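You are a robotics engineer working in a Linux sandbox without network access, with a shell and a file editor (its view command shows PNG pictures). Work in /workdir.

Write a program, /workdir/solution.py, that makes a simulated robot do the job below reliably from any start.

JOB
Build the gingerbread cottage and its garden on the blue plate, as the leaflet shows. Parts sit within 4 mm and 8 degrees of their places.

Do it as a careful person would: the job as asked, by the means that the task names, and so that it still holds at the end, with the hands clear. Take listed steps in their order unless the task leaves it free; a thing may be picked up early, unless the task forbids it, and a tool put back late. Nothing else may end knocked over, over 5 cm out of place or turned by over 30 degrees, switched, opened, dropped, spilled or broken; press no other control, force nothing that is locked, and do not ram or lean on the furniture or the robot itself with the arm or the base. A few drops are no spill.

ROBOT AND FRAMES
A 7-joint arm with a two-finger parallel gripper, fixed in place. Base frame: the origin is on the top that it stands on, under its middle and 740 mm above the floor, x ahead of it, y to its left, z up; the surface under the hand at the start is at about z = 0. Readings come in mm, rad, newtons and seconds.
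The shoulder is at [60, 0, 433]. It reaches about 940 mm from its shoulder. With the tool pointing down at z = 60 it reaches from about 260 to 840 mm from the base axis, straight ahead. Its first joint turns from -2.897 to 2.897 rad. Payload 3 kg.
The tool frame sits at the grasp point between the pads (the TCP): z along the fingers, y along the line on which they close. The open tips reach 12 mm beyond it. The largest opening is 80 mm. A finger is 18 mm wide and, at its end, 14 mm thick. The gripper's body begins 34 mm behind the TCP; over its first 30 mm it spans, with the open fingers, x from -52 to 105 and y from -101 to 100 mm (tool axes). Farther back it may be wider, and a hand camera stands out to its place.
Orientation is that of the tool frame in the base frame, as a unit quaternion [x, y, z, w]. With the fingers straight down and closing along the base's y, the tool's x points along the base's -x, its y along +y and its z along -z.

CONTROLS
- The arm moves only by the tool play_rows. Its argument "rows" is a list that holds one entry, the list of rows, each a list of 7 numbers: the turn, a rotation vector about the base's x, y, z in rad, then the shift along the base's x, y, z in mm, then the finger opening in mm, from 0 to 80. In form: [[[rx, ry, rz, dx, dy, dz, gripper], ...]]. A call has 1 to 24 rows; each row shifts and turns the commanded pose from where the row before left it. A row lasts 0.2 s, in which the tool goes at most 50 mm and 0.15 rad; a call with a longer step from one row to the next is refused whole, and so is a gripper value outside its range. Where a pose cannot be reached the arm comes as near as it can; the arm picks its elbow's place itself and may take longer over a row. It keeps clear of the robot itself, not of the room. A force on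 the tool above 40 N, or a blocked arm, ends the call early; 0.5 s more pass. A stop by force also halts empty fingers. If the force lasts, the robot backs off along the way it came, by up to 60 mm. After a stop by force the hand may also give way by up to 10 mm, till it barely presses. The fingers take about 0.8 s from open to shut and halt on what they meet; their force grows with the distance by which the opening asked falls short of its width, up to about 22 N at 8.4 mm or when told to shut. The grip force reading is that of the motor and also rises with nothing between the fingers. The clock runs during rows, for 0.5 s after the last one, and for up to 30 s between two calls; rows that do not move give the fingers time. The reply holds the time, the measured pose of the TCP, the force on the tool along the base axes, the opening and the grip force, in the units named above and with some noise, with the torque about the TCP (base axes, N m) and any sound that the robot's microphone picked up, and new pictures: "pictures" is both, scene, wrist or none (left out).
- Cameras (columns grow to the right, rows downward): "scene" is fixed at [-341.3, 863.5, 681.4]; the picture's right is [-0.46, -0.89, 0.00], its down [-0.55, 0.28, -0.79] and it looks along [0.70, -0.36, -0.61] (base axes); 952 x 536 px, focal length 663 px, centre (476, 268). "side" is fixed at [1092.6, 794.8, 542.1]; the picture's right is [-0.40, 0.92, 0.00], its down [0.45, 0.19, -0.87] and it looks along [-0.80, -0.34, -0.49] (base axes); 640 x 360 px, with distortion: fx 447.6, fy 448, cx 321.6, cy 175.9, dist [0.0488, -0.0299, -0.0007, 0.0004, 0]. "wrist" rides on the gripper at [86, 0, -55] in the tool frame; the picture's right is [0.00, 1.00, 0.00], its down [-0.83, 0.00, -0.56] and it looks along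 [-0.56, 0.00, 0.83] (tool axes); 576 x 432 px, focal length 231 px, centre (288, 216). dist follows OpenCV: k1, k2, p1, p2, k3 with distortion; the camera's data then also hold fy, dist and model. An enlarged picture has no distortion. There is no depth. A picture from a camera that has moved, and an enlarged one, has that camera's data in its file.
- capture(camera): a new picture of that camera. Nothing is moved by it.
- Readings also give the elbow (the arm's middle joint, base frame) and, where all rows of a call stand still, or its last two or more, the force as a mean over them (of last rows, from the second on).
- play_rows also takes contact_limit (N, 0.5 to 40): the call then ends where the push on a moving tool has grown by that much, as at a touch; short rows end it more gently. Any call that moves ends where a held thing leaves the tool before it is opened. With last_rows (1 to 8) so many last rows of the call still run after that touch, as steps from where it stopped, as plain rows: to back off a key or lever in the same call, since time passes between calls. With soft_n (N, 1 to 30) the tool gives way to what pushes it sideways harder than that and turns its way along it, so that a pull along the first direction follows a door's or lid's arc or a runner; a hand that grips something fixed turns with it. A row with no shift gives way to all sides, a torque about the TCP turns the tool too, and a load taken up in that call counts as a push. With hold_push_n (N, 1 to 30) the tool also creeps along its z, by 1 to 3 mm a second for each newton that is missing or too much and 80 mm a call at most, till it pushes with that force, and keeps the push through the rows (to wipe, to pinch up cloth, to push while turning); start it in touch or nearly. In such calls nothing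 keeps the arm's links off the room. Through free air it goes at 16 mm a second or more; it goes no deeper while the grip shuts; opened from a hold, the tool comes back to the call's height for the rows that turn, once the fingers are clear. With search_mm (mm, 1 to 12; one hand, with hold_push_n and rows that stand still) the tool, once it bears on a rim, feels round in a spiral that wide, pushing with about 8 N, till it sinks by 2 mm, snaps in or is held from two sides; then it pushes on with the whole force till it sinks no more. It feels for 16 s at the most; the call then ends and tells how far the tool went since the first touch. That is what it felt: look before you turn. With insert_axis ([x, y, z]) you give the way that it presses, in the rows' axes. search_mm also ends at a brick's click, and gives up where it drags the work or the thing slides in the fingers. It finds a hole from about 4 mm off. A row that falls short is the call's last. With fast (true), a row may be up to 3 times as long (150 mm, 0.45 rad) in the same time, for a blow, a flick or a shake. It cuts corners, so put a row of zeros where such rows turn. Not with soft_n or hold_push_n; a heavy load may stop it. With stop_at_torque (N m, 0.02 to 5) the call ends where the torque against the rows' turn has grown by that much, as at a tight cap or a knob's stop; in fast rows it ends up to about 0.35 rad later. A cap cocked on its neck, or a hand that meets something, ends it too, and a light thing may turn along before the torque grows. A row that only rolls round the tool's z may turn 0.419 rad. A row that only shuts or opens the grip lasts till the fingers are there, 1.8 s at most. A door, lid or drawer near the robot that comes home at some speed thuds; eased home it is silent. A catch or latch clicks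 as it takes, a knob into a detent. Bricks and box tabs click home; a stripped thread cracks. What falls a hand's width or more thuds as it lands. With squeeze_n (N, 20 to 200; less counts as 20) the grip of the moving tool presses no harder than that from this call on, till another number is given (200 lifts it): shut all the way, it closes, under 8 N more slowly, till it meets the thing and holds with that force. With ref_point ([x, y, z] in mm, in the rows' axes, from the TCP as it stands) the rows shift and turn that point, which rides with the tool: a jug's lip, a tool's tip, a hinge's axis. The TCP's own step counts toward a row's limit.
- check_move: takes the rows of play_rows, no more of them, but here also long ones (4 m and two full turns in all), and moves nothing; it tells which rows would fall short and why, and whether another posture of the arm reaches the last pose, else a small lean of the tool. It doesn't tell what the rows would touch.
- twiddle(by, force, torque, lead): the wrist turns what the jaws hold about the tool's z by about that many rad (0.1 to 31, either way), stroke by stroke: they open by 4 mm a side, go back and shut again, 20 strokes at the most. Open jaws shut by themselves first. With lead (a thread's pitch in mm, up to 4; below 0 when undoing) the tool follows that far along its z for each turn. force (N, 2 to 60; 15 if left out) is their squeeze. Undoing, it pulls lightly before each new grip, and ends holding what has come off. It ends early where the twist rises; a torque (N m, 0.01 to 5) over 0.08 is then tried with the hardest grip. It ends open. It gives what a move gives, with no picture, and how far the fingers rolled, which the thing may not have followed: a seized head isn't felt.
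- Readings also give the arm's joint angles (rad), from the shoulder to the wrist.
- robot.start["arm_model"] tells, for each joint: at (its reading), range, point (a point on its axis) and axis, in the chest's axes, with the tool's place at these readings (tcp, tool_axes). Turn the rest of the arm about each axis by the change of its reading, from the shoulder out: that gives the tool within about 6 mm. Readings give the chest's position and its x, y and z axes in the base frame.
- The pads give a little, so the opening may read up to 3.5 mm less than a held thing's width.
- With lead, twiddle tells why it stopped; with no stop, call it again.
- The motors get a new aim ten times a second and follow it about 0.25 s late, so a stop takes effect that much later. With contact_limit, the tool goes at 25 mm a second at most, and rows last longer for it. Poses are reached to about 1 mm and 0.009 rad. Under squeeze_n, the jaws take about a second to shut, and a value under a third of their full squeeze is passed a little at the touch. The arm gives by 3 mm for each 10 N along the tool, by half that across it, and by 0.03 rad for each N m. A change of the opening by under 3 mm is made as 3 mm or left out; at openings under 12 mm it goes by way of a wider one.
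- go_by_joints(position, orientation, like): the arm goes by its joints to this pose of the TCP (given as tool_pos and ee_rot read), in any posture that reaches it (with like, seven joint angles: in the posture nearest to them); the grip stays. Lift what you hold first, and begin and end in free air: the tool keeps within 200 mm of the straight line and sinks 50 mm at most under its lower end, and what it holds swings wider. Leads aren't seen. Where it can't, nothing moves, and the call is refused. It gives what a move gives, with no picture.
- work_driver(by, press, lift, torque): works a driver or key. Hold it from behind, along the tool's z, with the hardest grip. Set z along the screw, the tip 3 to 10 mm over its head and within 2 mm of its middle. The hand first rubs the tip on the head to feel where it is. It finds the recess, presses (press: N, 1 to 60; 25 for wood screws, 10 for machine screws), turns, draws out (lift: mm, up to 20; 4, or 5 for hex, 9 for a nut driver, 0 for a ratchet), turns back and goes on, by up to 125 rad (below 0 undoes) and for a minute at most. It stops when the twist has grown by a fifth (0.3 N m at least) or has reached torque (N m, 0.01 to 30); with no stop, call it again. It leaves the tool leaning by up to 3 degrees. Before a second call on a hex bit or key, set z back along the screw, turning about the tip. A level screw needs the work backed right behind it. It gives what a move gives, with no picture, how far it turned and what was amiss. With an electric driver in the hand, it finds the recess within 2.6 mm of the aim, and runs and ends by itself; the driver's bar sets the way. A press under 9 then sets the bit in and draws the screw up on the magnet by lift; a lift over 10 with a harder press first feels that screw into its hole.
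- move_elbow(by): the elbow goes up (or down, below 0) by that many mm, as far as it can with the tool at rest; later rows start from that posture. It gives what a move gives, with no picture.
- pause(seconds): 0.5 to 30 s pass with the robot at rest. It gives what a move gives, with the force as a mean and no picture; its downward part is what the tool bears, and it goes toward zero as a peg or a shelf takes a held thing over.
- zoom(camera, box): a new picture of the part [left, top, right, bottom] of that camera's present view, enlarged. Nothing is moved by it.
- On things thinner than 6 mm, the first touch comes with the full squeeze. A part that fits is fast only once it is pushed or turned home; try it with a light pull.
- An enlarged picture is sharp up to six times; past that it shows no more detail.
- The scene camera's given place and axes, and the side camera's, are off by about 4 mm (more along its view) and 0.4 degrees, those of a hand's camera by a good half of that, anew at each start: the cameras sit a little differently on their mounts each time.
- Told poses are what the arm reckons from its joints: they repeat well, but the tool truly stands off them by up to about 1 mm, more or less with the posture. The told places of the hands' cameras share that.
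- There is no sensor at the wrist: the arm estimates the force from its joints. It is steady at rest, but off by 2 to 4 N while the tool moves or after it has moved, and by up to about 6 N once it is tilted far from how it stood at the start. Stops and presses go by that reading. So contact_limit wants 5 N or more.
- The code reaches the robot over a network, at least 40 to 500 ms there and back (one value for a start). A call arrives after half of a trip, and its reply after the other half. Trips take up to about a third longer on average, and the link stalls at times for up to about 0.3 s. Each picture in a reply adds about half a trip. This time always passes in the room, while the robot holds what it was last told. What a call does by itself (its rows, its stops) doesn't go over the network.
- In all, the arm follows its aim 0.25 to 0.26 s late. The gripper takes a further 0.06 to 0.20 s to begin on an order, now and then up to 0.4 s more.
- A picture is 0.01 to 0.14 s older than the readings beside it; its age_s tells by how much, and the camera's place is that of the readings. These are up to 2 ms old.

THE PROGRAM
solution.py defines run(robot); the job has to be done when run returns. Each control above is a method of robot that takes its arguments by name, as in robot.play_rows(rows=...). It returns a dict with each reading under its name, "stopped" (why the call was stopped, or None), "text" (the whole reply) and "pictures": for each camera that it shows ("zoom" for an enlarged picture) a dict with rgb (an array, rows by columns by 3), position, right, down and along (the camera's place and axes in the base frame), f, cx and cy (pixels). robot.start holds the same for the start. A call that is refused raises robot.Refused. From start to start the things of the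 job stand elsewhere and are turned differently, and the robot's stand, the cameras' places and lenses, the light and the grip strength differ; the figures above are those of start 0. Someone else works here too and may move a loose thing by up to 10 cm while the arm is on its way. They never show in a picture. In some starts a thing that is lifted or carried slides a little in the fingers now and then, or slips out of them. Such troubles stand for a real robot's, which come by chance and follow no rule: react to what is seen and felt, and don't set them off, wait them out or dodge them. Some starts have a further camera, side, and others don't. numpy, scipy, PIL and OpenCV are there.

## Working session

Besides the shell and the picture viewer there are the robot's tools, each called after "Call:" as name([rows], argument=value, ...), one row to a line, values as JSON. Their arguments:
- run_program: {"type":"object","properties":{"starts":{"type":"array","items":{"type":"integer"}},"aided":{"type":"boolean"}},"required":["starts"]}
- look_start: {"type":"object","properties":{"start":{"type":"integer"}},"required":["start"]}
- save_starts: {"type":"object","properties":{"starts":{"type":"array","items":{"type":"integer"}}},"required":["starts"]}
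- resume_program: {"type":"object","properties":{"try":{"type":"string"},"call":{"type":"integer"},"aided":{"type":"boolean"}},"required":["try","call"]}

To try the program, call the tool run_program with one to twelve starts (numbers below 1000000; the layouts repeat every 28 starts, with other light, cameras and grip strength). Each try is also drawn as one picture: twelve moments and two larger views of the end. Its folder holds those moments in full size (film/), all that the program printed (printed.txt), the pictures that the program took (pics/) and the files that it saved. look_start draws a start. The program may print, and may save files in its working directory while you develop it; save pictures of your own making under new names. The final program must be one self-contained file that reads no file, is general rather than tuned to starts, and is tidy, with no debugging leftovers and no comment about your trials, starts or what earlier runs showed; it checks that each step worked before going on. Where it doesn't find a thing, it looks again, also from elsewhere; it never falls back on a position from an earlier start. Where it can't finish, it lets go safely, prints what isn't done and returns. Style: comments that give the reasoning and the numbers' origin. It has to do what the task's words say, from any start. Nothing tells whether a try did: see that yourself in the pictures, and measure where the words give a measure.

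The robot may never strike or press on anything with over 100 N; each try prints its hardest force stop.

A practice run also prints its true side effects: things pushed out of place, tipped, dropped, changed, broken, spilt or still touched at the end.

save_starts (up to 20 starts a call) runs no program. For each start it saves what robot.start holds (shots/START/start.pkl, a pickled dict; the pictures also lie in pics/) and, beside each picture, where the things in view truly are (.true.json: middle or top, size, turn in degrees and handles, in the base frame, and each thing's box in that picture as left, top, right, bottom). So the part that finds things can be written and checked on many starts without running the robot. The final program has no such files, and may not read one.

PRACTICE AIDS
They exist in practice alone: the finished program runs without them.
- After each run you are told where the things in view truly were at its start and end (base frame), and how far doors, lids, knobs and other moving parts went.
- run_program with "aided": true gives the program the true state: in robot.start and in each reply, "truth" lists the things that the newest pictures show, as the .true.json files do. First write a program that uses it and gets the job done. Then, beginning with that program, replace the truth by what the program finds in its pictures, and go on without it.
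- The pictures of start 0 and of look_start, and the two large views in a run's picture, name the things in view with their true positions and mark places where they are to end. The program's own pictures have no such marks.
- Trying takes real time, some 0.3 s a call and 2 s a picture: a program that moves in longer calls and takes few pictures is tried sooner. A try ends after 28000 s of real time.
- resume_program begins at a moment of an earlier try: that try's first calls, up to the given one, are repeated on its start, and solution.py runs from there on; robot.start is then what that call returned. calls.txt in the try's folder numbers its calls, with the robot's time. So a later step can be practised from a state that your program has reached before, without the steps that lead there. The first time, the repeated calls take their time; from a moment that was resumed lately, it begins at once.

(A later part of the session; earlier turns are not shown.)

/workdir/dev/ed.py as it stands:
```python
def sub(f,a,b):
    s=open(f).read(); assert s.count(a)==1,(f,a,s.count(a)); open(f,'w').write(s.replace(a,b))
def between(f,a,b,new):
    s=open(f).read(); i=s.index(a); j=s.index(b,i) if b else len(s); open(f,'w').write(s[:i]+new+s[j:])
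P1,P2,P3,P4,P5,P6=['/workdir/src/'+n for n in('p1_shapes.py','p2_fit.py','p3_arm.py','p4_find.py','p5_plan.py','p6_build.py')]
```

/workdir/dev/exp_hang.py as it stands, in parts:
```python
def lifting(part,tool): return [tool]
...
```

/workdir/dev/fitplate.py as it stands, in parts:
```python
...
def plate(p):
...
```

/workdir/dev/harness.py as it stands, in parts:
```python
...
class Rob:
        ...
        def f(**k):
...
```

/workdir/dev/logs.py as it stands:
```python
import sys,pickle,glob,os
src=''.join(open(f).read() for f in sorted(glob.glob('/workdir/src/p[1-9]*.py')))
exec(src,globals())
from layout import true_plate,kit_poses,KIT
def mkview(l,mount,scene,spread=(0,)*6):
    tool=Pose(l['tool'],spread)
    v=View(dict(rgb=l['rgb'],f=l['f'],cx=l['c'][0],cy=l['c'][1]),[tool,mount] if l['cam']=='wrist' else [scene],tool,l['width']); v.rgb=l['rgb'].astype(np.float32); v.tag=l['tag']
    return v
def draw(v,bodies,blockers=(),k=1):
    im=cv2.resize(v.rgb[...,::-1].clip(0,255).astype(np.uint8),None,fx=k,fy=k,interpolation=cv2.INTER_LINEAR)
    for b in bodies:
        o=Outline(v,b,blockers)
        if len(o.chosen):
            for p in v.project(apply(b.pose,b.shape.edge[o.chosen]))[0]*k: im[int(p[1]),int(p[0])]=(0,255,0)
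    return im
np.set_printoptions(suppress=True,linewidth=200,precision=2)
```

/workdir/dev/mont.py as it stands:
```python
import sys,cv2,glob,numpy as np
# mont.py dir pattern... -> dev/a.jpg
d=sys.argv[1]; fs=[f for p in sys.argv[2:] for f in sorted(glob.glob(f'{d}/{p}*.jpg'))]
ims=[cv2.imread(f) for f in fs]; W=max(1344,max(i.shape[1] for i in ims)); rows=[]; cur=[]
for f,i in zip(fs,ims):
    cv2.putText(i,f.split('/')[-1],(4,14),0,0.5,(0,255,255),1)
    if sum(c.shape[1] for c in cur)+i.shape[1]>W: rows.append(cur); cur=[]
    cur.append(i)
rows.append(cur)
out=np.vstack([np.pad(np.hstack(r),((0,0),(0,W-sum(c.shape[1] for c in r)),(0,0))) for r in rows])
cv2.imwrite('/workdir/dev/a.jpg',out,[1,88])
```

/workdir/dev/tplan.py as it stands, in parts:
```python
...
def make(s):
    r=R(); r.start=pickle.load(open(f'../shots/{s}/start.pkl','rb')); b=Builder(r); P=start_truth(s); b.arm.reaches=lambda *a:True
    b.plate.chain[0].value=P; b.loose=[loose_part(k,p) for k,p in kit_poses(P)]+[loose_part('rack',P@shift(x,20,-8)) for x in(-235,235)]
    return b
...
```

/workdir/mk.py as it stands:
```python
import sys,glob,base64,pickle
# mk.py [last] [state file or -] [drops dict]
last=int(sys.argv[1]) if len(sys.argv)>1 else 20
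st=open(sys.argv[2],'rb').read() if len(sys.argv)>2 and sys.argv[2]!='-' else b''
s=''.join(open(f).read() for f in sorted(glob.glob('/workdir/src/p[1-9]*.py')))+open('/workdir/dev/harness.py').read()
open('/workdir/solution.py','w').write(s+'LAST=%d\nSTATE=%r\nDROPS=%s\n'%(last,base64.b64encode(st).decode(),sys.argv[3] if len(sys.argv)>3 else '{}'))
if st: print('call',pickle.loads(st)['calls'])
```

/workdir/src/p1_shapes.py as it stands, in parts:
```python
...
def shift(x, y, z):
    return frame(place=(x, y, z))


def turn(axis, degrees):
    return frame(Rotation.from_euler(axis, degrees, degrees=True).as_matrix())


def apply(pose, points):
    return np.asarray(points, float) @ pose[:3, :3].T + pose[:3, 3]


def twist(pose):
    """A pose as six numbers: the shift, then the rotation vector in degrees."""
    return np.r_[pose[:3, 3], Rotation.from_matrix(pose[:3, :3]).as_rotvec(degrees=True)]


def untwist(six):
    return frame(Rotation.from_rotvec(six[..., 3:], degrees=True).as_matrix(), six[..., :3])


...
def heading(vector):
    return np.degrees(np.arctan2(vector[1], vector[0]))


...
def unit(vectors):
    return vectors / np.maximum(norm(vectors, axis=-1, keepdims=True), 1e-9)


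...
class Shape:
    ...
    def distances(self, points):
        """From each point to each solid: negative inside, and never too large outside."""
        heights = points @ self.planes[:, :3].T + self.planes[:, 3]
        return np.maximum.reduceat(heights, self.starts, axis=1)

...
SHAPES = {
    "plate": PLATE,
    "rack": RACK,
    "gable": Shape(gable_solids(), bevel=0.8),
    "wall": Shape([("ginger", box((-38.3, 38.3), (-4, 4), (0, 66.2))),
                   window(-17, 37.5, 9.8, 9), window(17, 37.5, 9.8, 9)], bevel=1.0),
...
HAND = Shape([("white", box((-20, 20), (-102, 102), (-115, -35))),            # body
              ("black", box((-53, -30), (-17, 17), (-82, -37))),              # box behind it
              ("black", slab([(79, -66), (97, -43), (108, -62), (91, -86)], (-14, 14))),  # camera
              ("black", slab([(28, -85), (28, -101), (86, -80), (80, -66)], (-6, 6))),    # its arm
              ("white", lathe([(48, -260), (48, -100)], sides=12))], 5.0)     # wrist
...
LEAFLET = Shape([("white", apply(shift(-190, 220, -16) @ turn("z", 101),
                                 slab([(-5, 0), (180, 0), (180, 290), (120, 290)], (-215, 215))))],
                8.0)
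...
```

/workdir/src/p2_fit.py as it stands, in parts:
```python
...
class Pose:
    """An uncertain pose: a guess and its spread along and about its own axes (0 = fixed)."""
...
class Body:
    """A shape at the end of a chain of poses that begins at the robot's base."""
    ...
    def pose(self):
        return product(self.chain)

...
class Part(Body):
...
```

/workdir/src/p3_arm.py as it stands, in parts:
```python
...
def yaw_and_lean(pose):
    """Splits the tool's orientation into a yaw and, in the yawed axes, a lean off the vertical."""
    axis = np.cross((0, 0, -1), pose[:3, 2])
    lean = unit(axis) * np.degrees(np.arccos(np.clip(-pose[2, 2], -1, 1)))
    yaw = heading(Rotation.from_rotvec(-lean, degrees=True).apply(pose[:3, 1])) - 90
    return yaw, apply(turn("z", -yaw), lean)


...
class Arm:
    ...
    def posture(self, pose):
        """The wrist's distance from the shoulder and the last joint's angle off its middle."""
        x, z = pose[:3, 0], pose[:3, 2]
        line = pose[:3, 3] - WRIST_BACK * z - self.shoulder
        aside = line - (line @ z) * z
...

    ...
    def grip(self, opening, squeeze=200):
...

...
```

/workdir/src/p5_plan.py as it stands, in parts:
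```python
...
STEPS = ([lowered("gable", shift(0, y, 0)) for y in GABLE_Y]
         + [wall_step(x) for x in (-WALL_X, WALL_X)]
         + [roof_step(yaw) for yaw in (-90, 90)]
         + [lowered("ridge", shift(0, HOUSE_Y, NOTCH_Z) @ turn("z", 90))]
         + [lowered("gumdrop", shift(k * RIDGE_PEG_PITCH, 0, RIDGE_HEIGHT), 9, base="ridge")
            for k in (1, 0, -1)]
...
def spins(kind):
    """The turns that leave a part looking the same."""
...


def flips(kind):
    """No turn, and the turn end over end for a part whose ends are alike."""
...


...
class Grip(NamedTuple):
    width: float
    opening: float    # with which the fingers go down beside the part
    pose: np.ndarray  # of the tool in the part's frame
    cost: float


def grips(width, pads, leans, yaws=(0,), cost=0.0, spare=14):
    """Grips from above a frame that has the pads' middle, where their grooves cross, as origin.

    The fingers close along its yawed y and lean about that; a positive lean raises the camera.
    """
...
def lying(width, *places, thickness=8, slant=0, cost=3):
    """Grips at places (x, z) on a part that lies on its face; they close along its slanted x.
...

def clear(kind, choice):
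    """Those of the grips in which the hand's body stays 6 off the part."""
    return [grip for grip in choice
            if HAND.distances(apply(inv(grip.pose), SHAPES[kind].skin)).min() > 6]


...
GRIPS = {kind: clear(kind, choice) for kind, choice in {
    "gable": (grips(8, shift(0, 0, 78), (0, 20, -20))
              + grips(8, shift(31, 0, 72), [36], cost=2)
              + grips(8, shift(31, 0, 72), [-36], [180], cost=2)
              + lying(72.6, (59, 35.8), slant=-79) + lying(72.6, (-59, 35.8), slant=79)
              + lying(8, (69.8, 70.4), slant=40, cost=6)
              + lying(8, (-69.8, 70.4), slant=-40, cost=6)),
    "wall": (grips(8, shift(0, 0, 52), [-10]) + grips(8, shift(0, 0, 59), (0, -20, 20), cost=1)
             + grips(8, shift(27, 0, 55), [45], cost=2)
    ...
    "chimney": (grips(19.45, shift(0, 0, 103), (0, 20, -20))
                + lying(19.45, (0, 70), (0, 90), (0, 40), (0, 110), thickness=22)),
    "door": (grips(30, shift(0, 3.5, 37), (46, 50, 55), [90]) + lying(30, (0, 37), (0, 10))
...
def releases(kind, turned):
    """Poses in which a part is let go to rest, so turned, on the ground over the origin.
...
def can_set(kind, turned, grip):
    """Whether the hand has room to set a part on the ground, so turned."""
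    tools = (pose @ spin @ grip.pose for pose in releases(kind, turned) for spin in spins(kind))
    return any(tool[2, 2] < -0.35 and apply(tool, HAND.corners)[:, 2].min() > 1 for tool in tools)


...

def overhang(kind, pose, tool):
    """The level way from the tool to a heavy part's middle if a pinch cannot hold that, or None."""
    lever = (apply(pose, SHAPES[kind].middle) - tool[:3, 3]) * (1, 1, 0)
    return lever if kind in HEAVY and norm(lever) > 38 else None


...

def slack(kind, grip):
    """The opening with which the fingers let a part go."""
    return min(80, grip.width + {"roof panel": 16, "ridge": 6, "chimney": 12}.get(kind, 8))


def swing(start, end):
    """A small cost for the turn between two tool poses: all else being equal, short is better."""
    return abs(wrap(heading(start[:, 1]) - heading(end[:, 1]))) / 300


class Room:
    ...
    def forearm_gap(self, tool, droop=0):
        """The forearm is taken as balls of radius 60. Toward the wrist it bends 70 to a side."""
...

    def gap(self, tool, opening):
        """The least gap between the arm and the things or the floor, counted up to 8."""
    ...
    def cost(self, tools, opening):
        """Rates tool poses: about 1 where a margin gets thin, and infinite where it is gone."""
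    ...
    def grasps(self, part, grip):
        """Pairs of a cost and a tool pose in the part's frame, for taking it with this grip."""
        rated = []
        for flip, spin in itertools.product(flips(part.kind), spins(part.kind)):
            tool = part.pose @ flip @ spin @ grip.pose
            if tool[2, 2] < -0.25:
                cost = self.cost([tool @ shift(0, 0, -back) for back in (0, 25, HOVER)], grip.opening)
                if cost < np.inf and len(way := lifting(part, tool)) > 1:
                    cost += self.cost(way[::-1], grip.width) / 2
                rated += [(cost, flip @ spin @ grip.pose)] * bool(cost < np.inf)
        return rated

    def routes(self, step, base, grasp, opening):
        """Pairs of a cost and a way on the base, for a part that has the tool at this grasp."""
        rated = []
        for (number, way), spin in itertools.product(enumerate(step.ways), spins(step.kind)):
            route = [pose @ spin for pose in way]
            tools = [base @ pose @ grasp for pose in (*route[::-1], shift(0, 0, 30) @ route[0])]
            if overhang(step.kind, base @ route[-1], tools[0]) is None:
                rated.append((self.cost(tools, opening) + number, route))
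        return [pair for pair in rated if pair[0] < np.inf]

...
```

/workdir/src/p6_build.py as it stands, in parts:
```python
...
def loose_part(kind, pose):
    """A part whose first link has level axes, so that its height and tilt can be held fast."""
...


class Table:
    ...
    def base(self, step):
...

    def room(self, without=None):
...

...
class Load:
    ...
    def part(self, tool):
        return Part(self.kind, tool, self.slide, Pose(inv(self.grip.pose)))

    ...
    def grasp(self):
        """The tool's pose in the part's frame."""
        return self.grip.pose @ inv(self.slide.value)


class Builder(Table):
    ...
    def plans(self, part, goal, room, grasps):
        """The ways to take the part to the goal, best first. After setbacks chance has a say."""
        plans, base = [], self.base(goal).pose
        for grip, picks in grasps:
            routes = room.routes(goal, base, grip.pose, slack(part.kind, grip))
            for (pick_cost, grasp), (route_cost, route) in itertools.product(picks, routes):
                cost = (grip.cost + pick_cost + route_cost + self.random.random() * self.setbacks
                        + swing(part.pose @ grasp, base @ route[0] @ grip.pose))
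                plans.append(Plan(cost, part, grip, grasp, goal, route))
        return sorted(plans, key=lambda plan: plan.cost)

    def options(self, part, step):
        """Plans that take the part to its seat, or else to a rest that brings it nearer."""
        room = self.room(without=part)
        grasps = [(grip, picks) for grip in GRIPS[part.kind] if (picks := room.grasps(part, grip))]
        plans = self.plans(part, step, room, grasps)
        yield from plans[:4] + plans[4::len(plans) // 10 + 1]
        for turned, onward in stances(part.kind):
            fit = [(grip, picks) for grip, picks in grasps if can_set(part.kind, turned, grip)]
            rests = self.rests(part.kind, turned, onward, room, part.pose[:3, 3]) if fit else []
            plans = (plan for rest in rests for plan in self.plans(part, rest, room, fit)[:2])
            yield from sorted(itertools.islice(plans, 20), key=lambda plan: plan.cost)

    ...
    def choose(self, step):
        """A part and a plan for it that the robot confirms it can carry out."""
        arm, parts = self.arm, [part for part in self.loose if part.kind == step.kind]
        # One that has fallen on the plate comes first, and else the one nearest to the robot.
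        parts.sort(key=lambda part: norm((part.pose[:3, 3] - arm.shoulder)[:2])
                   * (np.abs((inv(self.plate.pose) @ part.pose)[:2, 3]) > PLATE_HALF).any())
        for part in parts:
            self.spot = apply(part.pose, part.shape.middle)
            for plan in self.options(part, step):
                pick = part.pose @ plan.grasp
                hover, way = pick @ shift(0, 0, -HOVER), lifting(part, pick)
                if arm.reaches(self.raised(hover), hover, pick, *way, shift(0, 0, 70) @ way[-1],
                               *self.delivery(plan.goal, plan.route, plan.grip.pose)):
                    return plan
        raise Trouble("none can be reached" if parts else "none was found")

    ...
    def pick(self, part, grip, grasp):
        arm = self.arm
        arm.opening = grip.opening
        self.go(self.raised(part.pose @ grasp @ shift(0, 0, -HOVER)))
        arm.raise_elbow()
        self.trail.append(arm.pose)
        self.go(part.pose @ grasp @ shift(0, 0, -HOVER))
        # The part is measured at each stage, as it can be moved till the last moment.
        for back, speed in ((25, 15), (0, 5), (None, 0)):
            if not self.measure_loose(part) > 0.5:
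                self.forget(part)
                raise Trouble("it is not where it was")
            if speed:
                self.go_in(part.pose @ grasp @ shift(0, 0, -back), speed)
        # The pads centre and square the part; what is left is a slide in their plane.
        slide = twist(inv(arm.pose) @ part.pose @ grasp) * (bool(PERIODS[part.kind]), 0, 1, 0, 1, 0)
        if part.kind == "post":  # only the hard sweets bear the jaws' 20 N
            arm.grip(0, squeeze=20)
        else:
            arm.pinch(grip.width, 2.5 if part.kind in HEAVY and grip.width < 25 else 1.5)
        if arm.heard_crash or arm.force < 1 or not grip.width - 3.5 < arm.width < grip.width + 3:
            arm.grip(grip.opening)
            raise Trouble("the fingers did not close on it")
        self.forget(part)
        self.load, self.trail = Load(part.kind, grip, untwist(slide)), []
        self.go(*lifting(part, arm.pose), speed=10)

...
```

Call:
resume_program(try="041_start25", call=149, aided=true)

```text
start 25: the program ran to its end; ended at 458 s after 138 calls; force stops 0; side effects: none; picture: runs/048_start25/film.png
truly, at the start (base frame, mm): cottage plate middle [574.0, 78.0, 28.0], turned 135.0 degrees; gingerbread gable middle [707.0, -121.0, 67.0], turned 135.0 degrees; gingerbread gable middle [672.0, -156.0, 67.0], turned 135.0 degrees; gingerbread wall middle [778.0, -50.0, 46.0], turned 135.0 degrees; gingerbread wall middle [743.0, -85.0, 46.0], turned 135.0 degrees; gingerbread roof panel middle [376.0, 213.0, 42.0], turned 135.0 degrees; gingerbread roof panel middle [341.0, 178.0, 42.0], turned 135.0 degrees; wafer ridge middle [688.0, 191.0, 23.0], turned -135.0 degrees; orange gumdrop middle [550.0, 294.0, 17.0], turned 135.0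 degrees; orange gumdrop middle [511.0, 333.0, 17.0], turned 135.0 degrees; orange gumdrop middle [473.0, 372.0, 17.0], turned 135.0 degrees; biscuit door middle [447.0, 283.0, 39.0], turned 135.0 degrees; biscuit tree middle [436.0, 224.0, 53.0], turned 135.0 degrees; biscuit tree middle [388.0, 272.0, 53.0], turned 135.0 degrees; fudge chimney middle [260.0, 274.0, 71.0], turned 135.0 degrees; peppermint post middle [909.0, -68.0, 28.0], turned 135.0 degrees
truly, at the end (base frame, mm): cottage plate middle [574.0, 78.0, 28.0], turned 135.0 degrees; gingerbread gable middle [533.0, 36.0, 70.0], turned 135.0 degrees; gingerbread gable middle [631.0, -162.0, 20.0], turned 104.0 degrees; gingerbread wall middle [782.0, -47.0, 46.0], turned 136.0 degrees; gingerbread wall middle [747.0, -83.0, 46.0], turned 136.0 degrees; gingerbread roof panel middle [376.0, 213.0, 42.0], turned 135.0 degrees; gingerbread roof panel middle [341.0, 178.0, 42.0], turned 135.0 degrees; wafer ridge middle [688.0, 191.0, 23.0], turned -135.0 degrees; orange gumdrop middle [550.0, 294.0, 17.0], turned 135.0 degrees; orange gumdrop middle [511.0, 333.0, 17.0], turned 135.0 degrees; orange gumdrop middle [473.0, 372.0, 17.0], turned 135.0 degrees; biscuit door middle [447.0, 283.0, 39.0], turned 135.0 degrees; biscuit tree middle [436.0, 224.0, 53.0], turned 135.0 degrees; biscuit tree middle [388.0, 272.0, 53.0], turned 135.0 degrees; fudge chimney middle [260.0, 274.0, 71.0], turned 135.0 degrees; peppermint post middle [909.0, -68.0, 28.0], turned 135.0 degrees
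built 1
```

```bash
cd /workdir; cat runs/048_start25/log.txt | grep -v -E 'review|seek' | cut -c1-160; python3 dev/mont.py runs/048_start25 $(cd runs/048_start25; ls v*up* | cut -c1-5 )
```

```text
160  234 VAR 72.6 0 ERR! [-1.  0. -3.] tilt 104/103 [-196.2   97.3   15.5]
160  234 depth 0.8 lean [12.7 -8.2  0. ]
164  247  loose 0.86 [ 0.5 -1.1 -2.9 -0.4] ERR [-2.  1. -0.] tilt 104/104
166  250  loose 0.82 [ 0.3 -0.2 -0.1  0. ] ERR [-2.  2. -0.] tilt 104/104
168  253  loose 0.88 [-1.   0.7  0.5  0.1] ERR [-1.  1. -1.] tilt 104/104
171  258 STOP play_rows stopped in row 2: the held thing left the tool [-0.6, 0.2, 0.2] [574.1, -113.9, 30.0] 73.1 3.6
171  258  pinch 3 79.9 75.1/0.6 73.1/3.6
172  259  up 72.8 1.6
173  261  up 72.4 0.4
175  261 ERR! [ -4.   9. -31.] tilt 110/104
176  264  grip 80 -> 79.9 0.0 force [-1.1, 1.5, -0.4] [-1.1, 1.4, -0.1] moved [ 0.1 -0.2 -0.2]
188  281 VAR 8 0 ERR [-1.  1. -1.] tilt 104/104 [-205.7   96.9   14.5]
188  281 none
199  306 VAR 72.6 0.4 ERR [-1.  1. -2.] tilt 104/104 [-204.9   96.7   15.2]
199  306 depth 0.8 lean [13.1  3.5  0. ]
203  319  loose 0.94 [-0.1 -0.6 -1.8 -0.2] ERR [-1.  1.  0.] tilt 104/104
205  322  loose 0.89 [ 0.3 -0.1 -0.4  0. ] ERR [-1.  1.  1.] tilt 104/103
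207  324  loose 0.79 [-0.4  0.2  0.5  0.1] ERR [-1.  1.  0.] tilt 104/104
210  334 STOP play_rows stopped in row 2: the held thing left the tool [-0.9, 0.1, -2.1] [582.8, -116.7, 29.5] 73.1 3.6
210  334  pinch 3 79.9 75.1 73.1/3.6
211  336  up 72.8 1.8
212  337  up 72.8 1.6
213  339  up 72.4 0.6
214  340  up 72.1 0.0
216  340 ERR! [-22.  52. -78.] tilt 105/107
217  343  grip 80 -> 79.9 0.0 force [-0.9, 0.8, 0.1] [-0.9, 0.8, 0.1] moved [-0.3 -0.3 -0.2]
229  360 VAR 8 0.4 ERR [-1.  1. -1.] tilt 105/105 [-218.    93.4   16.4]
229  360 depth 3 lean [11.9  1.7  0. ]
233  380  loose 0.82 [-0.8  0.5 -0.3  0.4] ERR [-0.  0. -1.] tilt 105/105
235  383  loose 0.74 [-0.1  0.1 -0.1 -0. ] ERR [-0.  0. -1.] tilt 105/105
237  386  loose 0.68 [ 0.9 -0.7 -1.1 -1.2] ERR [-1.  1.  0.] tilt 105/104
277  443  pinch 40 8.2 8.8 9.2 8.5 9.2 8.5 8.8 9.9 9.5 9.2 8.5 8.8 9.9 9.9 9.5 8.8 9.9 9.9 9.5 7.8/4.1
278  445  up 7.8 3.9
279  446  up 7.8 4.2
280  448  up 7.8 4.0
281  450  up 7.8 4.4
282  452  up 8.2 5.3
283  453 STOP play_rows stopped in row 4: the held thing left the tool [0.0, 1.4, 0.4] [680.0, -136.9, 155.1] 8.5 0.0
283  453 tr stopped in row 4: the held thing left the tool; th
283  453  up 8.5 0.0
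285  453 ERR! [-89.  21. -97.] tilt 105/78
286  456  grip 16 -> 16.3 0.0 force [0.0, 1.4, 0.4] [0.1, 1.1, 0.9] moved [-0.7 -0.3 -0.2]
287  457 END real 239 built 1
```

View /workdir/dev/a.jpg

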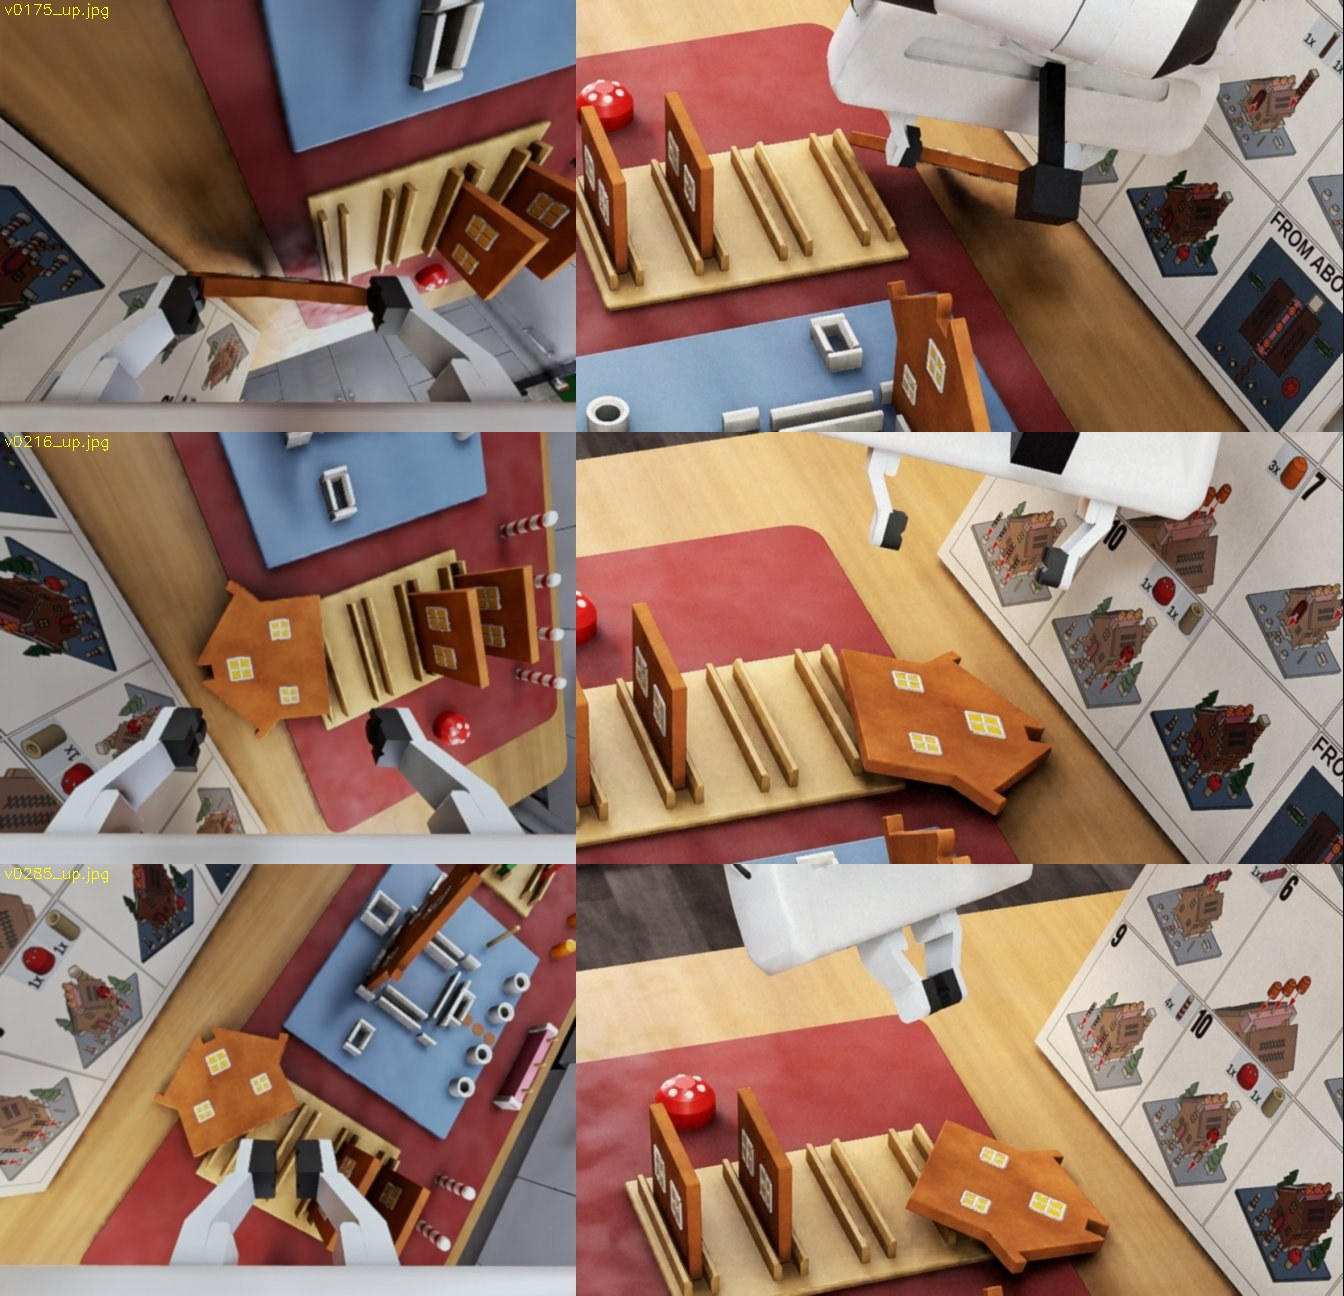

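```bash
cd /workdir/dev; export OMP_NUM_THREADS=1; cat > e1.py <<'E'
from ed import *
sub(P5,'''    pose: np.ndarray  # of the tool in the part's frame
    cost: float
''','''    pose: np.ndarray  # of the tool in the part's frame
    cost: float
    swing: float = 0  # by which the part then turns in the pads

    def swung(self, share=1):
        """The tool's pose in the part's frame after this share of the swing."""
        return self.pose @ shift(0, 0, 3) @ turn("y", self.swing * share) @ shift(0, 0, -3)
''')
sub(P5,'''def clear(kind, choice):''','''def by_stop(side):
    """A lying gable is too wide for the jaws except at an eave's stop, by which it will hang."""
    choice = lying(8, (side * 69.3, 70), slant=side * 40) + lying(
        8, (side * 69.3, 70), slant=side * 40, thickness=14, cost=2)
    middles = [apply(inv(grip.pose), SHAPES["gable"].middle) for grip in choice]
    return [grip._replace(swing=heading((z - 3, x))) for grip, (x, _, z) in zip(choice, middles)]


def clear(kind, choice):''')
between(P5,'''              + lying(72.6, (59, 35.8)''','''    "wall": (grips''','''              + by_stop(1) + by_stop(-1)),
''')
sub(P5,"(0, 70), (0, 90), (0, 40), (0, 110)","(0, 70), (0, 90), (0, 40)")
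sub(P5,'''    tools = (pose @ spin @ grip.pose for pose in releases(kind, turned) for spin in spins(kind))
    return any(tool[2, 2] < -0.35 and apply(tool, HAND.corners)[:, 2].min() > 1 for tool in tools)
''','''    held, steep = grip.swung(), -0.8 if grip.swing else -0.35  # what hangs must stay so
    tools = (pose @ spin @ held for pose in releases(kind, turned) for spin in spins(kind))
    return any(tool[2, 2] < steep and apply(tool, HAND.corners)[:, 2].min() > 1 for tool in tools)
''')
between(P5,'def overhang(','def slack(','''def lifting(part, grip, tool):
    """The tool's way up. A part that swings is first stood up about its far edge."""
    way = [tool]
    if grip.swing:
        lever = apply(part.pose, part.shape.middle) - tool[:3, 3]
        out, corners = unit(lever * (1, 1, 0)), apply(part.pose, part.shape.corners)
        edge = shift(*corners[np.argmax(corners @ (out - (0, 0, 0.2)))])
        rise = np.r_[0, 0, 2, np.cross((0, 0, 1), out) * heading((-lever[2], lever @ out))]
        way = [edge @ untwist(rise * share) @ inv(edge) @ tool @ inv(grip.pose) @ grip.swung(share)
               for share in np.arange(1, 7) / 6]
    return way[:-1] + [shift(0, 0, 20) @ way[-1]]


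''')
sub(P5,'''            if overhang(step.kind, base @ route[-1], tools[0]) is None:
                rated.append''','''            rated.append''')
sub(P5,'''                if cost < np.inf and len(way := lifting(part, tool)) > 1:
                    cost += self.cost(way[::-1], grip.width) / 2
''','''                if cost < np.inf and grip.swing:
                    cost += self.cost(lifting(part, grip, tool)[::-1], grip.width) / 2
''')
sub(P5,"def swing(start, end):","def detour(start, end):")
s=open(P6).read().replace('+ swing(','+ detour('); open(P6,'w').write(s)
sub(P6,"routes = room.routes(goal, base, grip.pose, slack(part.kind, grip))","routes = room.routes(goal, base, grip.swung(), slack(part.kind, grip))")
sub(P6,"plans = self.plans(part, step, room, grasps)\n","plans = self.plans(part, step, room, [pair for pair in grasps if not pair[0].swing])\n")
sub(P6,"lifting(part, pick)","lifting(part, plan.grip, pick)")
sub(P6,"plan.route, plan.grip.pose)","plan.route, plan.grip.swung())")
sub(P6,"lifting(part, arm.pose), speed=10","lifting(part, grip, arm.pose), speed=8")
sub(P6,"Pose(inv(self.grip.pose)))","Pose(inv(self.grip.swung())))")
sub(P6,"return self.grip.pose @ inv(self.slide.value)","return self.grip.swung() @ inv(self.slide.value)")
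E
python3 e1.py; time python3 tfall.py 24 0 1; cd ..; python3 mk.py 2 dev/state.pkl; python3 -c "import solution"
```

```text
0 gable {'ok2': 24} 3s []
1 gable {'ok2': 19, 'NONE': 5} 2s [(8, [-149, 53, 17], 0), (6, [-142, 64, 17], 0), (2, [-44, 6, 17], 0), (23, [-119, 20, 17], 0), (9, [-66, -21, 17], 0)]
call 149
real	0m40.870s
user	1m19.208s
sys	0m0.180s
```

Call:
resume_program(try="041_start25", call=149, aided=true)

```text
start 25: the program ran to its end; ended at 355 s after 94 calls; force stops 0; side effects: none; picture: runs/049_start25/film.png
truly, at the start (base frame, mm): cottage plate middle [574.0, 78.0, 28.0], turned 135.0 degrees; gingerbread gable middle [707.0, -121.0, 67.0], turned 135.0 degrees; gingerbread gable middle [672.0, -156.0, 67.0], turned 135.0 degrees; gingerbread wall middle [778.0, -50.0, 46.0], turned 135.0 degrees; gingerbread wall middle [743.0, -85.0, 46.0], turned 135.0 degrees; gingerbread roof panel middle [376.0, 213.0, 42.0], turned 135.0 degrees; gingerbread roof panel middle [341.0, 178.0, 42.0], turned 135.0 degrees; wafer ridge middle [688.0, 191.0, 23.0], turned -135.0 degrees; orange gumdrop middle [550.0, 294.0, 17.0], turned 135.0 degrees; orange gumdrop middle [511.0, 333.0, 17.0], turned 135.0 degrees; orange gumdrop middle [473.0, 372.0, 17.0], turned 135.0 degrees; biscuit door middle [447.0, 283.0, 39.0], turned 135.0 degrees; biscuit tree middle [436.0, 224.0, 53.0], turned 135.0 degrees; biscuit tree middle [388.0, 272.0, 53.0], turned 135.0 degrees; fudge chimney middle [260.0, 274.0, 71.0], turned 135.0 degrees; peppermint post middle [909.0, -68.0, 28.0], turned 135.0 degrees
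truly, at the end (base frame, mm): cottage plate middle [574.0, 78.0, 28.0], turned 135.0 degrees; gingerbread gable middle [533.0, 36.0, 70.0], turned 135.0 degrees; gingerbread gable middle [603.0, -166.0, 17.0], turned 134.0 degrees; gingerbread wall middle [778.0, -50.0, 46.0], turned 135.0 degrees; gingerbread wall middle [743.0, -85.0, 46.0], turned 135.0 degrees; gingerbread roof panel middle [376.0, 213.0, 42.0], turned 135.0 degrees; gingerbread roof panel middle [341.0, 178.0, 42.0], turned 135.0 degrees; wafer ridge middle [688.0, 191.0, 23.0], turned -135.0 degrees; orange gumdrop middle [550.0, 294.0, 17.0], turned 135.0 degrees; orange gumdrop middle [511.0, 333.0, 17.0], turned 135.0 degrees; orange gumdrop middle [473.0, 372.0, 17.0], turned 135.0 degrees; biscuit door middle [447.0, 283.0, 39.0], turned 135.0 degrees; biscuit tree middle [436.0, 224.0, 53.0], turned 135.0 degrees; biscuit tree middle [388.0, 272.0, 53.0], turned 135.0 degrees; fudge chimney middle [260.0, 274.0, 71.0], turned 135.0 degrees; peppermint post middle [909.0, -68.0, 28.0], turned 135.0 degrees
T 1 none can be reached; T 1 none can be reached; T 1 none can be reached; T 1 none can be reached; T 1 none can be reached; T 1 none can be reached; T 1 none can be reached; FAILED the gable cannot be put in its place
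built 1
```

```bash
cd /workdir; cat runs/049_start25/log.txt | grep -v -E 'review' | cut -c1-200 | head -90
```

```text
149  219 STEP 1 gable real 0 [ 0.4  0.1 -0.2  2.4  0.   0.6  1. ]
150  223 TROUBLE gable none can be reached [ -0.7  -1.  243.3]
162  235  seek 0 missing [] 0s
162  235 STEP 1 gable real 15 [ 0.3  0.2 -0.5  2.3  0.2  0.7  0.8]
163  242 TROUBLE gable none can be reached [ -1.    0.9 243.9]
175  254  seek 0 missing [] 0s
175  254 STEP 1 gable real 32 [ 0.3  0.2 -0.5  2.3  0.2  0.7  0.8]
176  261 TROUBLE gable none can be reached [ -0.6   0.4 243.2]
188  273  seek 0 missing [] 0s
188  273 STEP 1 gable real 48 [ 0.3  0.2 -0.5  2.3  0.2  0.7  0.8]
189  279 TROUBLE gable none can be reached [ -0.6  -0.6 242.7]
201  291  seek 0 missing [] 0s
201  291 STEP 1 gable real 64 [ 0.3  0.2 -0.5  2.3  0.2  0.7  0.8]
202  298 TROUBLE gable none can be reached [ -0.9   1.2 242.8]
214  310  seek 0 missing [] 0s
214  310 STEP 1 gable real 80 [ 0.3  0.2 -0.6  2.3  0.2  0.7  0.8]
215  317 TROUBLE gable none can be reached [ -0.1  -0.6 243.7]
227  328  seek 0 missing [] 0s
227  328 STEP 1 gable real 96 [ 0.3  0.2 -0.5  2.3  0.2  0.7  0.8]
228  335 TROUBLE gable none can be reached [ -1.6   0.8 243.7]
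240  347  seek 0 missing [] 0s
240  347 FAILED the gable cannot be put in its place
243  355 END real 117 built 1
```

```bash
cd /workdir/dev; export OMP_NUM_THREADS=1; cat rec.py | head -30; cat > why.py <<'E'
from tplan import *
def load(f):
    st=pickle.load(open(f,'rb')); st=st.get('st',st); b=make(0); b.arm.shoulder=st['shoulder']; b.plate.chain[0].value=st['plate']; b.loose=[loose_part(k,p) for k,p in st['loose']]; b.built={}
    for k,p in st['built']: b.built[STEPS[k]]=Part(STEPS[k].kind,*b.base(STEPS[k]).chain,Pose(p))
    return b
def why(b,p,st):
    room=b.room(p); print(p.kind,twist(inv(b.plate.pose)@p.pose))
    for i,g in enumerate(GRIPS[p.kind]):
        for sp in [f@s for f in flips(p.kind) for s in spins(p.kind)]:
            tool=p.pose@sp@g.pose
            if tool[2,2]<-.25:
                T=[tool@shift(0,0,-x) for x in(0,25,60)]; c=room.cost(T,g.opening); gap=min(room.gap(t,g.opening) for t in T)
                if gap>-3: print(i,'gap %.1f cost %.1f'%(gap,c),np.abs(b.arm.posture(tool)).round(),*([[(round(room.gap(t,g.width)),*np.abs(b.arm.posture(t)).round()) for t in lifting(p,g,tool)][1::2]] if g.swing and c<np.inf else []))
    print([ (round(o.cost,1),o.goal is st) for o in itertools.islice(b.options(p,st),5)])
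if __name__=='__main__':
    b=load(sys.argv[1]); st=STEPS[len(b.built)]
    for p in b.loose:
        if p.kind==st.kind and (p.pose[2,2]<.95 or len(sys.argv)>2): why(b,p,st)
E
python3 why.py ../runs/049_start25/s0162.pkl 2>&1 | sed 's/np.float64//g'
```

```text
from logs import *
import time
def builder(st):
    b=Builder.__new__(Builder); b.arm=Arm.__new__(Arm); a=b.arm
    a.mount=Pose(st['mount']); a.scene=Pose(st['scene'],(4,4,8,.4,.4,.4)); a.shoulder=st['shoulder']; a.told_offset=st['off']; a.pose=st['pose']; a.width=st['width']; a.opening=st['opening']; a.aim=None
    a.lenses={k:dict(v,rgb=np.zeros(v['rgb'],np.uint8)) for k,v in st['lenses'].items()}
    a.elbow=st.get('elbow',a.high_elbow(a.pose)); a.reaches=lambda *w:True
    b.stand=Body(STAND); b.plate=Part('plate',Pose(st['plate0'],(1,1,.5,.05,.05,.3))); b.plate.chain[0].value=st['plate']; b.loose=[loose_part(k,p) for k,p in st['loose']]; b.built={}
    for k,p in st['built']: b.built[STEPS[k]]=Part(STEPS[k].kind,*b.base(STEPS[k]).chain,Pose(p))
    b.load=None; b.random=np.random.default_rng(0); b.follow_plate=lambda:False
    if st['load']: k,g,v,gu=st['load']; b.load=Load(k,Grip(*g[:3]),gu); b.load.slide.value=v
    return b
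def views_of(d,a):
    V=[]
    for p in d['pics']:
        p=dict(p,rgb=cv2.imdecode(p['rgb'],1)); wrist=p['rgb'].shape[1]/p['rgb'].shape[0]<1.5
        if wrist: a.pose=shift(*-a.told_offset)@camera_pose(p)@inv(MOUNT)
        tool=Pose(a.pose); V.append(View(p,[tool,a.mount] if wrist else [a.scene],tool,a.width,a.limbs())); V[-1].raw=p['rgb']
    return V
def rec(run,n):
    d=pickle.load(open(f'/workdir/runs/{run}/m{n:04d}.pkl','rb')); b=builder(d['st']); return d,b,views_of(d,b.arm)
def sheet(ims,n=3,size=(448,336),f='a.jpg'):
    ims=[cv2.resize(i,size,interpolation=cv2.INTER_AREA) for i in ims]; ims+=[ims[0]*0]*(-len(ims)%n)
    cv2.imwrite(f,np.vstack([np.hstack(ims[i:i+n]) for i in range(0,len(ims),n)]),[1,88])
gable [-196.19   97.39   15.63    0.12  140.59  111.93]
9 gap -2.6 cost inf [445. 165.]
10 gap -2.6 cost inf [445.  15.]
14 gap 0.4 cost 5.4 [508.  22.] [(0, (491.0), (19.0)), (-13, (499.0), (28.0)), (1, (514.0), (46.0))]
20 gap -2.6 cost inf [447. 165.]
21 gap -2.6 cost inf [447.  15.]
25 gap -2.3 cost inf [510.  23.]
[]
```

```bash
cd /workdir/dev; export OMP_NUM_THREADS=1; cat > e1.py <<'E'
from ed import *
sub(P5,'''    swing: float = 0  # by which the part then turns in the pads
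''','''    swing: float = 0  # by which the part then turns in the pads
    drag: float = 0   # the share of the way by which its far edge then comes under the hand
''')
sub(P5,'''    return [grip._replace(swing=heading((z - 3, x))) for grip, (x, _, z) in zip(choice, middles)]
''','''    return [grip._replace(swing=heading((z - 3, x)), drag=drag, cost=grip.cost + 4 * drag)
            for grip, (x, _, z) in zip(choice, middles) for drag in (0, 0.5, 1)]
''')
sub(P5,'''               for share in np.arange(1, 7) / 6]
''','''               for share in np.arange(1, 7) / 6]
        way = [shift(*(tool - pose)[:2, 3] * grip.drag, 0) @ pose for pose in way]
''')
E
python3 e1.py; python3 why.py ../runs/049_start25/s0162.pkl 2>&1 | sed 's/np.float64//g' | tail -8;  python3 tfall.py 24 1; cd ..; python3 mk.py 2 dev/state.pkl; python3 -c "import solution"
```

```text
52 gap -2.6 cost inf [447. 165.]
53 gap -2.6 cost inf [447.  15.]
54 gap -2.6 cost inf [447.  15.]
55 gap -2.6 cost inf [447.  15.]
65 gap -2.3 cost inf [510.  23.]
66 gap -2.3 cost inf [510.  23.]
67 gap -2.3 cost inf [510.  23.]
[]
1 gable {'ok2': 20, 'NONE': 4} 6s [(8, [-149, 53, 17], 0), (2, [-44, 6, 17], 0), (23, [-119, 20, 17], 0), (9, [-66, -21, 17], 0)]
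call 149
```

```bash
cd /workdir/dev; export OMP_NUM_THREADS=1; python3 why.py ../runs/049_start25/s0162.pkl 2>&1 | sed 's/np.float64//g' | grep -v 'cost inf'; cat > t.py <<'E'
from why import *
b=load('../runs/049_start25/s0162.pkl'); p=[p for p in b.loose if p.kind=='gable'][0]; room=b.room(p)
for i,g in enumerate(GRIPS['gable']):
    for sp in spins('gable'):
        tool=p.pose@sp@g.pose
        if g.swing and tool[2,2]<-.25 and room.cost([tool@shift(0,0,-x) for x in(0,25,60)],g.opening)<np.inf:
            for t in lifting(p,g,tool):
                P=apply(t,HAND.edge); print(i,(inv(b.plate.pose)@t)[:3,3],yaw_and_lean(t),round(room.forearm_gap(t)),[ (getattr(x,'kind','?'),round(x.shape.distances(apply(inv(x.pose),P)).min())) for x in b.things+[Body(LEAFLET,*b.plate.chain)] if x is not p and x.shape.distances(apply(inv(x.pose),P)).min()<8])
E
python3 t.py | sed 's/np.float64//g' | cut -c1-170
```

```text
gable [-196.19   97.39   15.63    0.12  140.59  111.93]
32 gap 0.4 cost 5.4 [508.  22.] [(0, (491.0), (19.0)), (-13, (499.0), (28.0)), (1, (514.0), (46.0))]
33 gap 0.4 cost 5.4 [508.  22.] [(0, (481.0), (19.0)), (-13, (465.0), (28.0)), (2, (448.0), (46.0))]
34 gap 0.4 cost 5.4 [508.  22.] [(0, (471.0), (19.0)), (-2, (431.0), (28.0)), (-1, (383.0), (45.0))]
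[]
32 [-134.14  165.71   44.23] ((3.6280987567006235), array([16.57,  7.86,  0.  ])) 6 [('?', -7)]
32 [-148.52  162.76   75.11] ((-1.3163880782870336), array([24.02,  2.91,  0.  ])) 0 [('?', -5)]
32 [-169.59  158.08  101.46] ((-8.593541585600022), array([30.33, -0.43,  0.  ])) -12 [('?', -9)]
32 [-196.09  151.93  121.75] ((-17.778817061965114), array([34.95, -2.08,  0.  ])) -13 [('?', -13)]
32 [-226.43  144.67  134.83] ((-28.193748757319078), array([37.33, -2.48,  0.  ])) -7 [('?', -12)]
32 [-258.85  136.74  159.94] ((-38.94431212835347), array([37.13, -2.5 ,  0.  ])) 11 [('?', 1)]
33 [-130.78  166.24   44.23] ((3.6280987567006235), array([16.57,  7.86,  0.  ])) 7 [('?', -6)]
33 [-138.    164.77   75.13] ((-1.3163880782870336), array([24.02,  2.91,  0.  ])) 0 [('?', -5)]
33 [-148.56  162.44  101.49] ((-8.593541585600022), array([30.33, -0.43,  0.  ])) -11 [('?', -9)]
33 [-161.82  159.37  121.81] ((-17.778817061965114), array([34.95, -2.08,  0.  ])) -13 [('?', -13)]
33 [-177.    155.74  134.91] ((-28.193748757319078), array([37.33, -2.48,  0.  ])) -6 [('?', -13)]
33 [-193.24  151.78  160.05] ((-38.94431212835347), array([37.13, -2.5 ,  0.  ])) 13 [('?', -1)]
34 [-127.42  166.77   44.24] ((3.6280987567006235), array([16.57,  7.86,  0.  ])) 8 [('?', -6)]
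34 [-127.47  166.79   75.15] ((-1.3163880782870336), array([24.02,  2.91,  0.  ])) 0 [('?', -5)]
34 [-127.52  166.8   101.53] ((-8.593541585600022), array([30.33, -0.43,  0.  ])) -8 [('?', -9)]
34 [-127.56  166.81  121.86] ((-17.778817061965114), array([34.95, -2.08,  0.  ])) -2 [('?', -14)]
34 [-127.58  166.82  134.99] ((-28.193748757319078), array([37.33, -2.48,  0.  ])) 1 [('?', -14)]
34 [-127.63  166.83  160.16] ((-38.94431212835347), array([37.13, -2.5 ,  0.  ])) 20 [('?', -3)]
```

```bash
cd /workdir; sed -i 's/Grip(\*g\[:3\])/Grip(*g) if len(g)>3 else Grip(g[0],g[0]+14,*g[1:3])/' dev/rec.py; python3 mk.py 1 - '{0:[(0.5,0)]}'; python3 -c "import solution"
```

```text
(no output)
```

Call:
run_program(starts=[7,11], aided=true)

```text
start 7: the program ran to its end; ended at 197 s after 140 calls; force stops 0; side effects: none; picture: runs/050_start7/film.png
truly, at the start (base frame, mm): cottage plate middle [286.0, 452.0, 28.0], turned 179.0 degrees; gingerbread gable middle [520.0, 401.0, 67.0], turned 179.0 degrees; gingerbread gable middle [519.0, 351.0, 67.0], turned 179.0 degrees; gingerbread wall middle [523.0, 501.0, 46.0], turned 179.0 degrees; gingerbread wall middle [521.0, 451.0, 46.0], turned 179.0 degrees; gingerbread roof panel middle [50.0, 413.0, 42.0], turned 179.0 degrees; gingerbread roof panel middle [49.0, 363.0, 42.0], turned 179.0 degrees; wafer ridge middle [290.0, 612.0, 23.0], turned -91.0 degrees; orange gumdrop middle [120.0, 591.0, 17.0], turned 179.0 degrees; orange gumdrop middle [65.0, 592.0, 17.0], turned 179.0 degrees; orange gumdrop middle [10.0, 594.0, 17.0], turned 179.0 degrees; biscuit door middle [53.0, 513.0, 39.0], turned 179.0 degrees; biscuit tree middle [86.0, 462.0, 53.0], turned 179.0 degrees;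 biscuit tree middle [18.0, 463.0, 53.0], turned 179.0 degrees; fudge chimney middle [-76.0, 376.0, 71.0], turned 179.0 degrees; peppermint post middle [629.0, 579.0, 28.0], turned 179.0 degrees
truly, at the end (base frame, mm): cottage plate middle [286.0, 452.0, 28.0], turned 179.0 degrees; gingerbread gable middle [520.0, 401.0, 67.0], turned 179.0 degrees; gingerbread gable middle [285.0, 393.0, 70.0], turned 179.0 degrees; gingerbread wall middle [523.0, 501.0, 46.0], turned 179.0 degrees; gingerbread wall middle [521.0, 451.0, 46.0], turned 179.0 degrees; gingerbread roof panel middle [50.0, 413.0, 42.0], turned 179.0 degrees; gingerbread roof panel middle [49.0, 363.0, 42.0], turned 179.0 degrees; wafer ridge middle [290.0, 612.0, 23.0], turned -91.0 degrees; orange gumdrop middle [120.0, 591.0, 17.0], turned 179.0 degrees; orange gumdrop middle [65.0, 592.0, 17.0], turned 179.0 degrees; orange gumdrop middle [10.0, 594.0, 17.0], turned 179.0 degrees; biscuit door middle [53.0, 513.0, 39.0], turned 179.0 degrees; biscuit tree middle [86.0, 462.0, 53.0], turned 179.0 degrees; biscuit tree middle [18.0, 463.0, 53.0], turned 179.0 degrees; fudge chimney middle [-76.0, 376.0, 71.0], turned 179.0 degrees; peppermint post middle [629.0, 579.0, 28.0], turned 179.0 degrees
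T 0 forced drop; built 1

start 11: the program ran to its end; ended at 858 s after 658 calls; force stops 0; side effects: none; picture: runs/050_start11/film.png
truly, at the start (base frame, mm): cottage plate middle [332.0, 445.0, 28.0], turned 179.0 degrees; gingerbread gable middle [566.0, 397.0, 67.0], turned 179.0 degrees; gingerbread gable middle [566.0, 347.0, 67.0], turned 179.0 degrees; gingerbread wall middle [567.0, 497.0, 46.0], turned 179.0 degrees; gingerbread wall middle [567.0, 447.0, 46.0], turned 179.0 degrees; gingerbread roof panel middle [96.0, 403.0, 42.0], turned 179.0 degrees; gingerbread roof panel middle [96.0, 353.0, 42.0], turned 179.0 degrees; wafer ridge middle [334.0, 605.0, 23.0], turned -91.0 degrees; orange gumdrop middle [163.0, 582.0, 17.0], turned 179.0 degrees; orange gumdrop middle [108.0, 583.0, 17.0], turned 179.0 degrees; orange gumdrop middle [53.0, 583.0, 17.0], turned 179.0 degrees; biscuit door middle [98.0, 503.0, 39.0], turned 179.0 degrees; biscuit tree middle [131.0, 452.0, 53.0], turned 179.0 degrees; biscuit tree middle [63.0, 453.0, 53.0], turned 179.0 degrees; fudge chimney middle [-29.0, 364.0, 71.0], turned 179.0 degrees; peppermint post middle [673.0, 576.0, 28.0], turned 179.0 degrees
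truly, at the end (base frame, mm): cottage plate middle [332.0, 445.0, 28.0], turned 179.0 degrees; gingerbread gable middle [566.0, 397.0, 67.0], turned 179.0 degrees; gingerbread gable middle [331.0, 386.0, 70.0], turned 179.0 degrees; gingerbread wall middle [567.0, 497.0, 46.0], turned 179.0 degrees; gingerbread wall middle [567.0, 447.0, 46.0], turned 179.0 degrees; gingerbread roof panel middle [96.0, 403.0, 42.0], turned 179.0 degrees; gingerbread roof panel middle [96.0, 353.0, 42.0], turned 179.0 degrees; wafer ridge middle [334.0, 605.0, 23.0], turned -91.0 degrees; orange gumdrop middle [163.0, 582.0, 17.0], turned 179.0 degrees; orange gumdrop middle [108.0, 583.0, 17.0], turned 179.0 degrees; orange gumdrop middle [53.0, 583.0, 17.0], turned 179.0 degrees; biscuit door middle [98.0, 503.0, 39.0], turned 179.0 degrees; biscuit tree middle [131.0, 452.0, 53.0], turned 179.0 degrees; biscuit tree middle [63.0, 453.0, 53.0], turned 179.0 degrees; fudge chimney middle [-29.0, 364.0, 71.0], turned 179.0 degrees; peppermint post middle [673.0, 576.0, 28.0], turned 179.0 degrees
T 0 the fingers did not close on; T 0 the fingers did not close on; T 0 the fingers did not close on; T 0 the fingers did not close on; T 0 forced drop; built 1
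```

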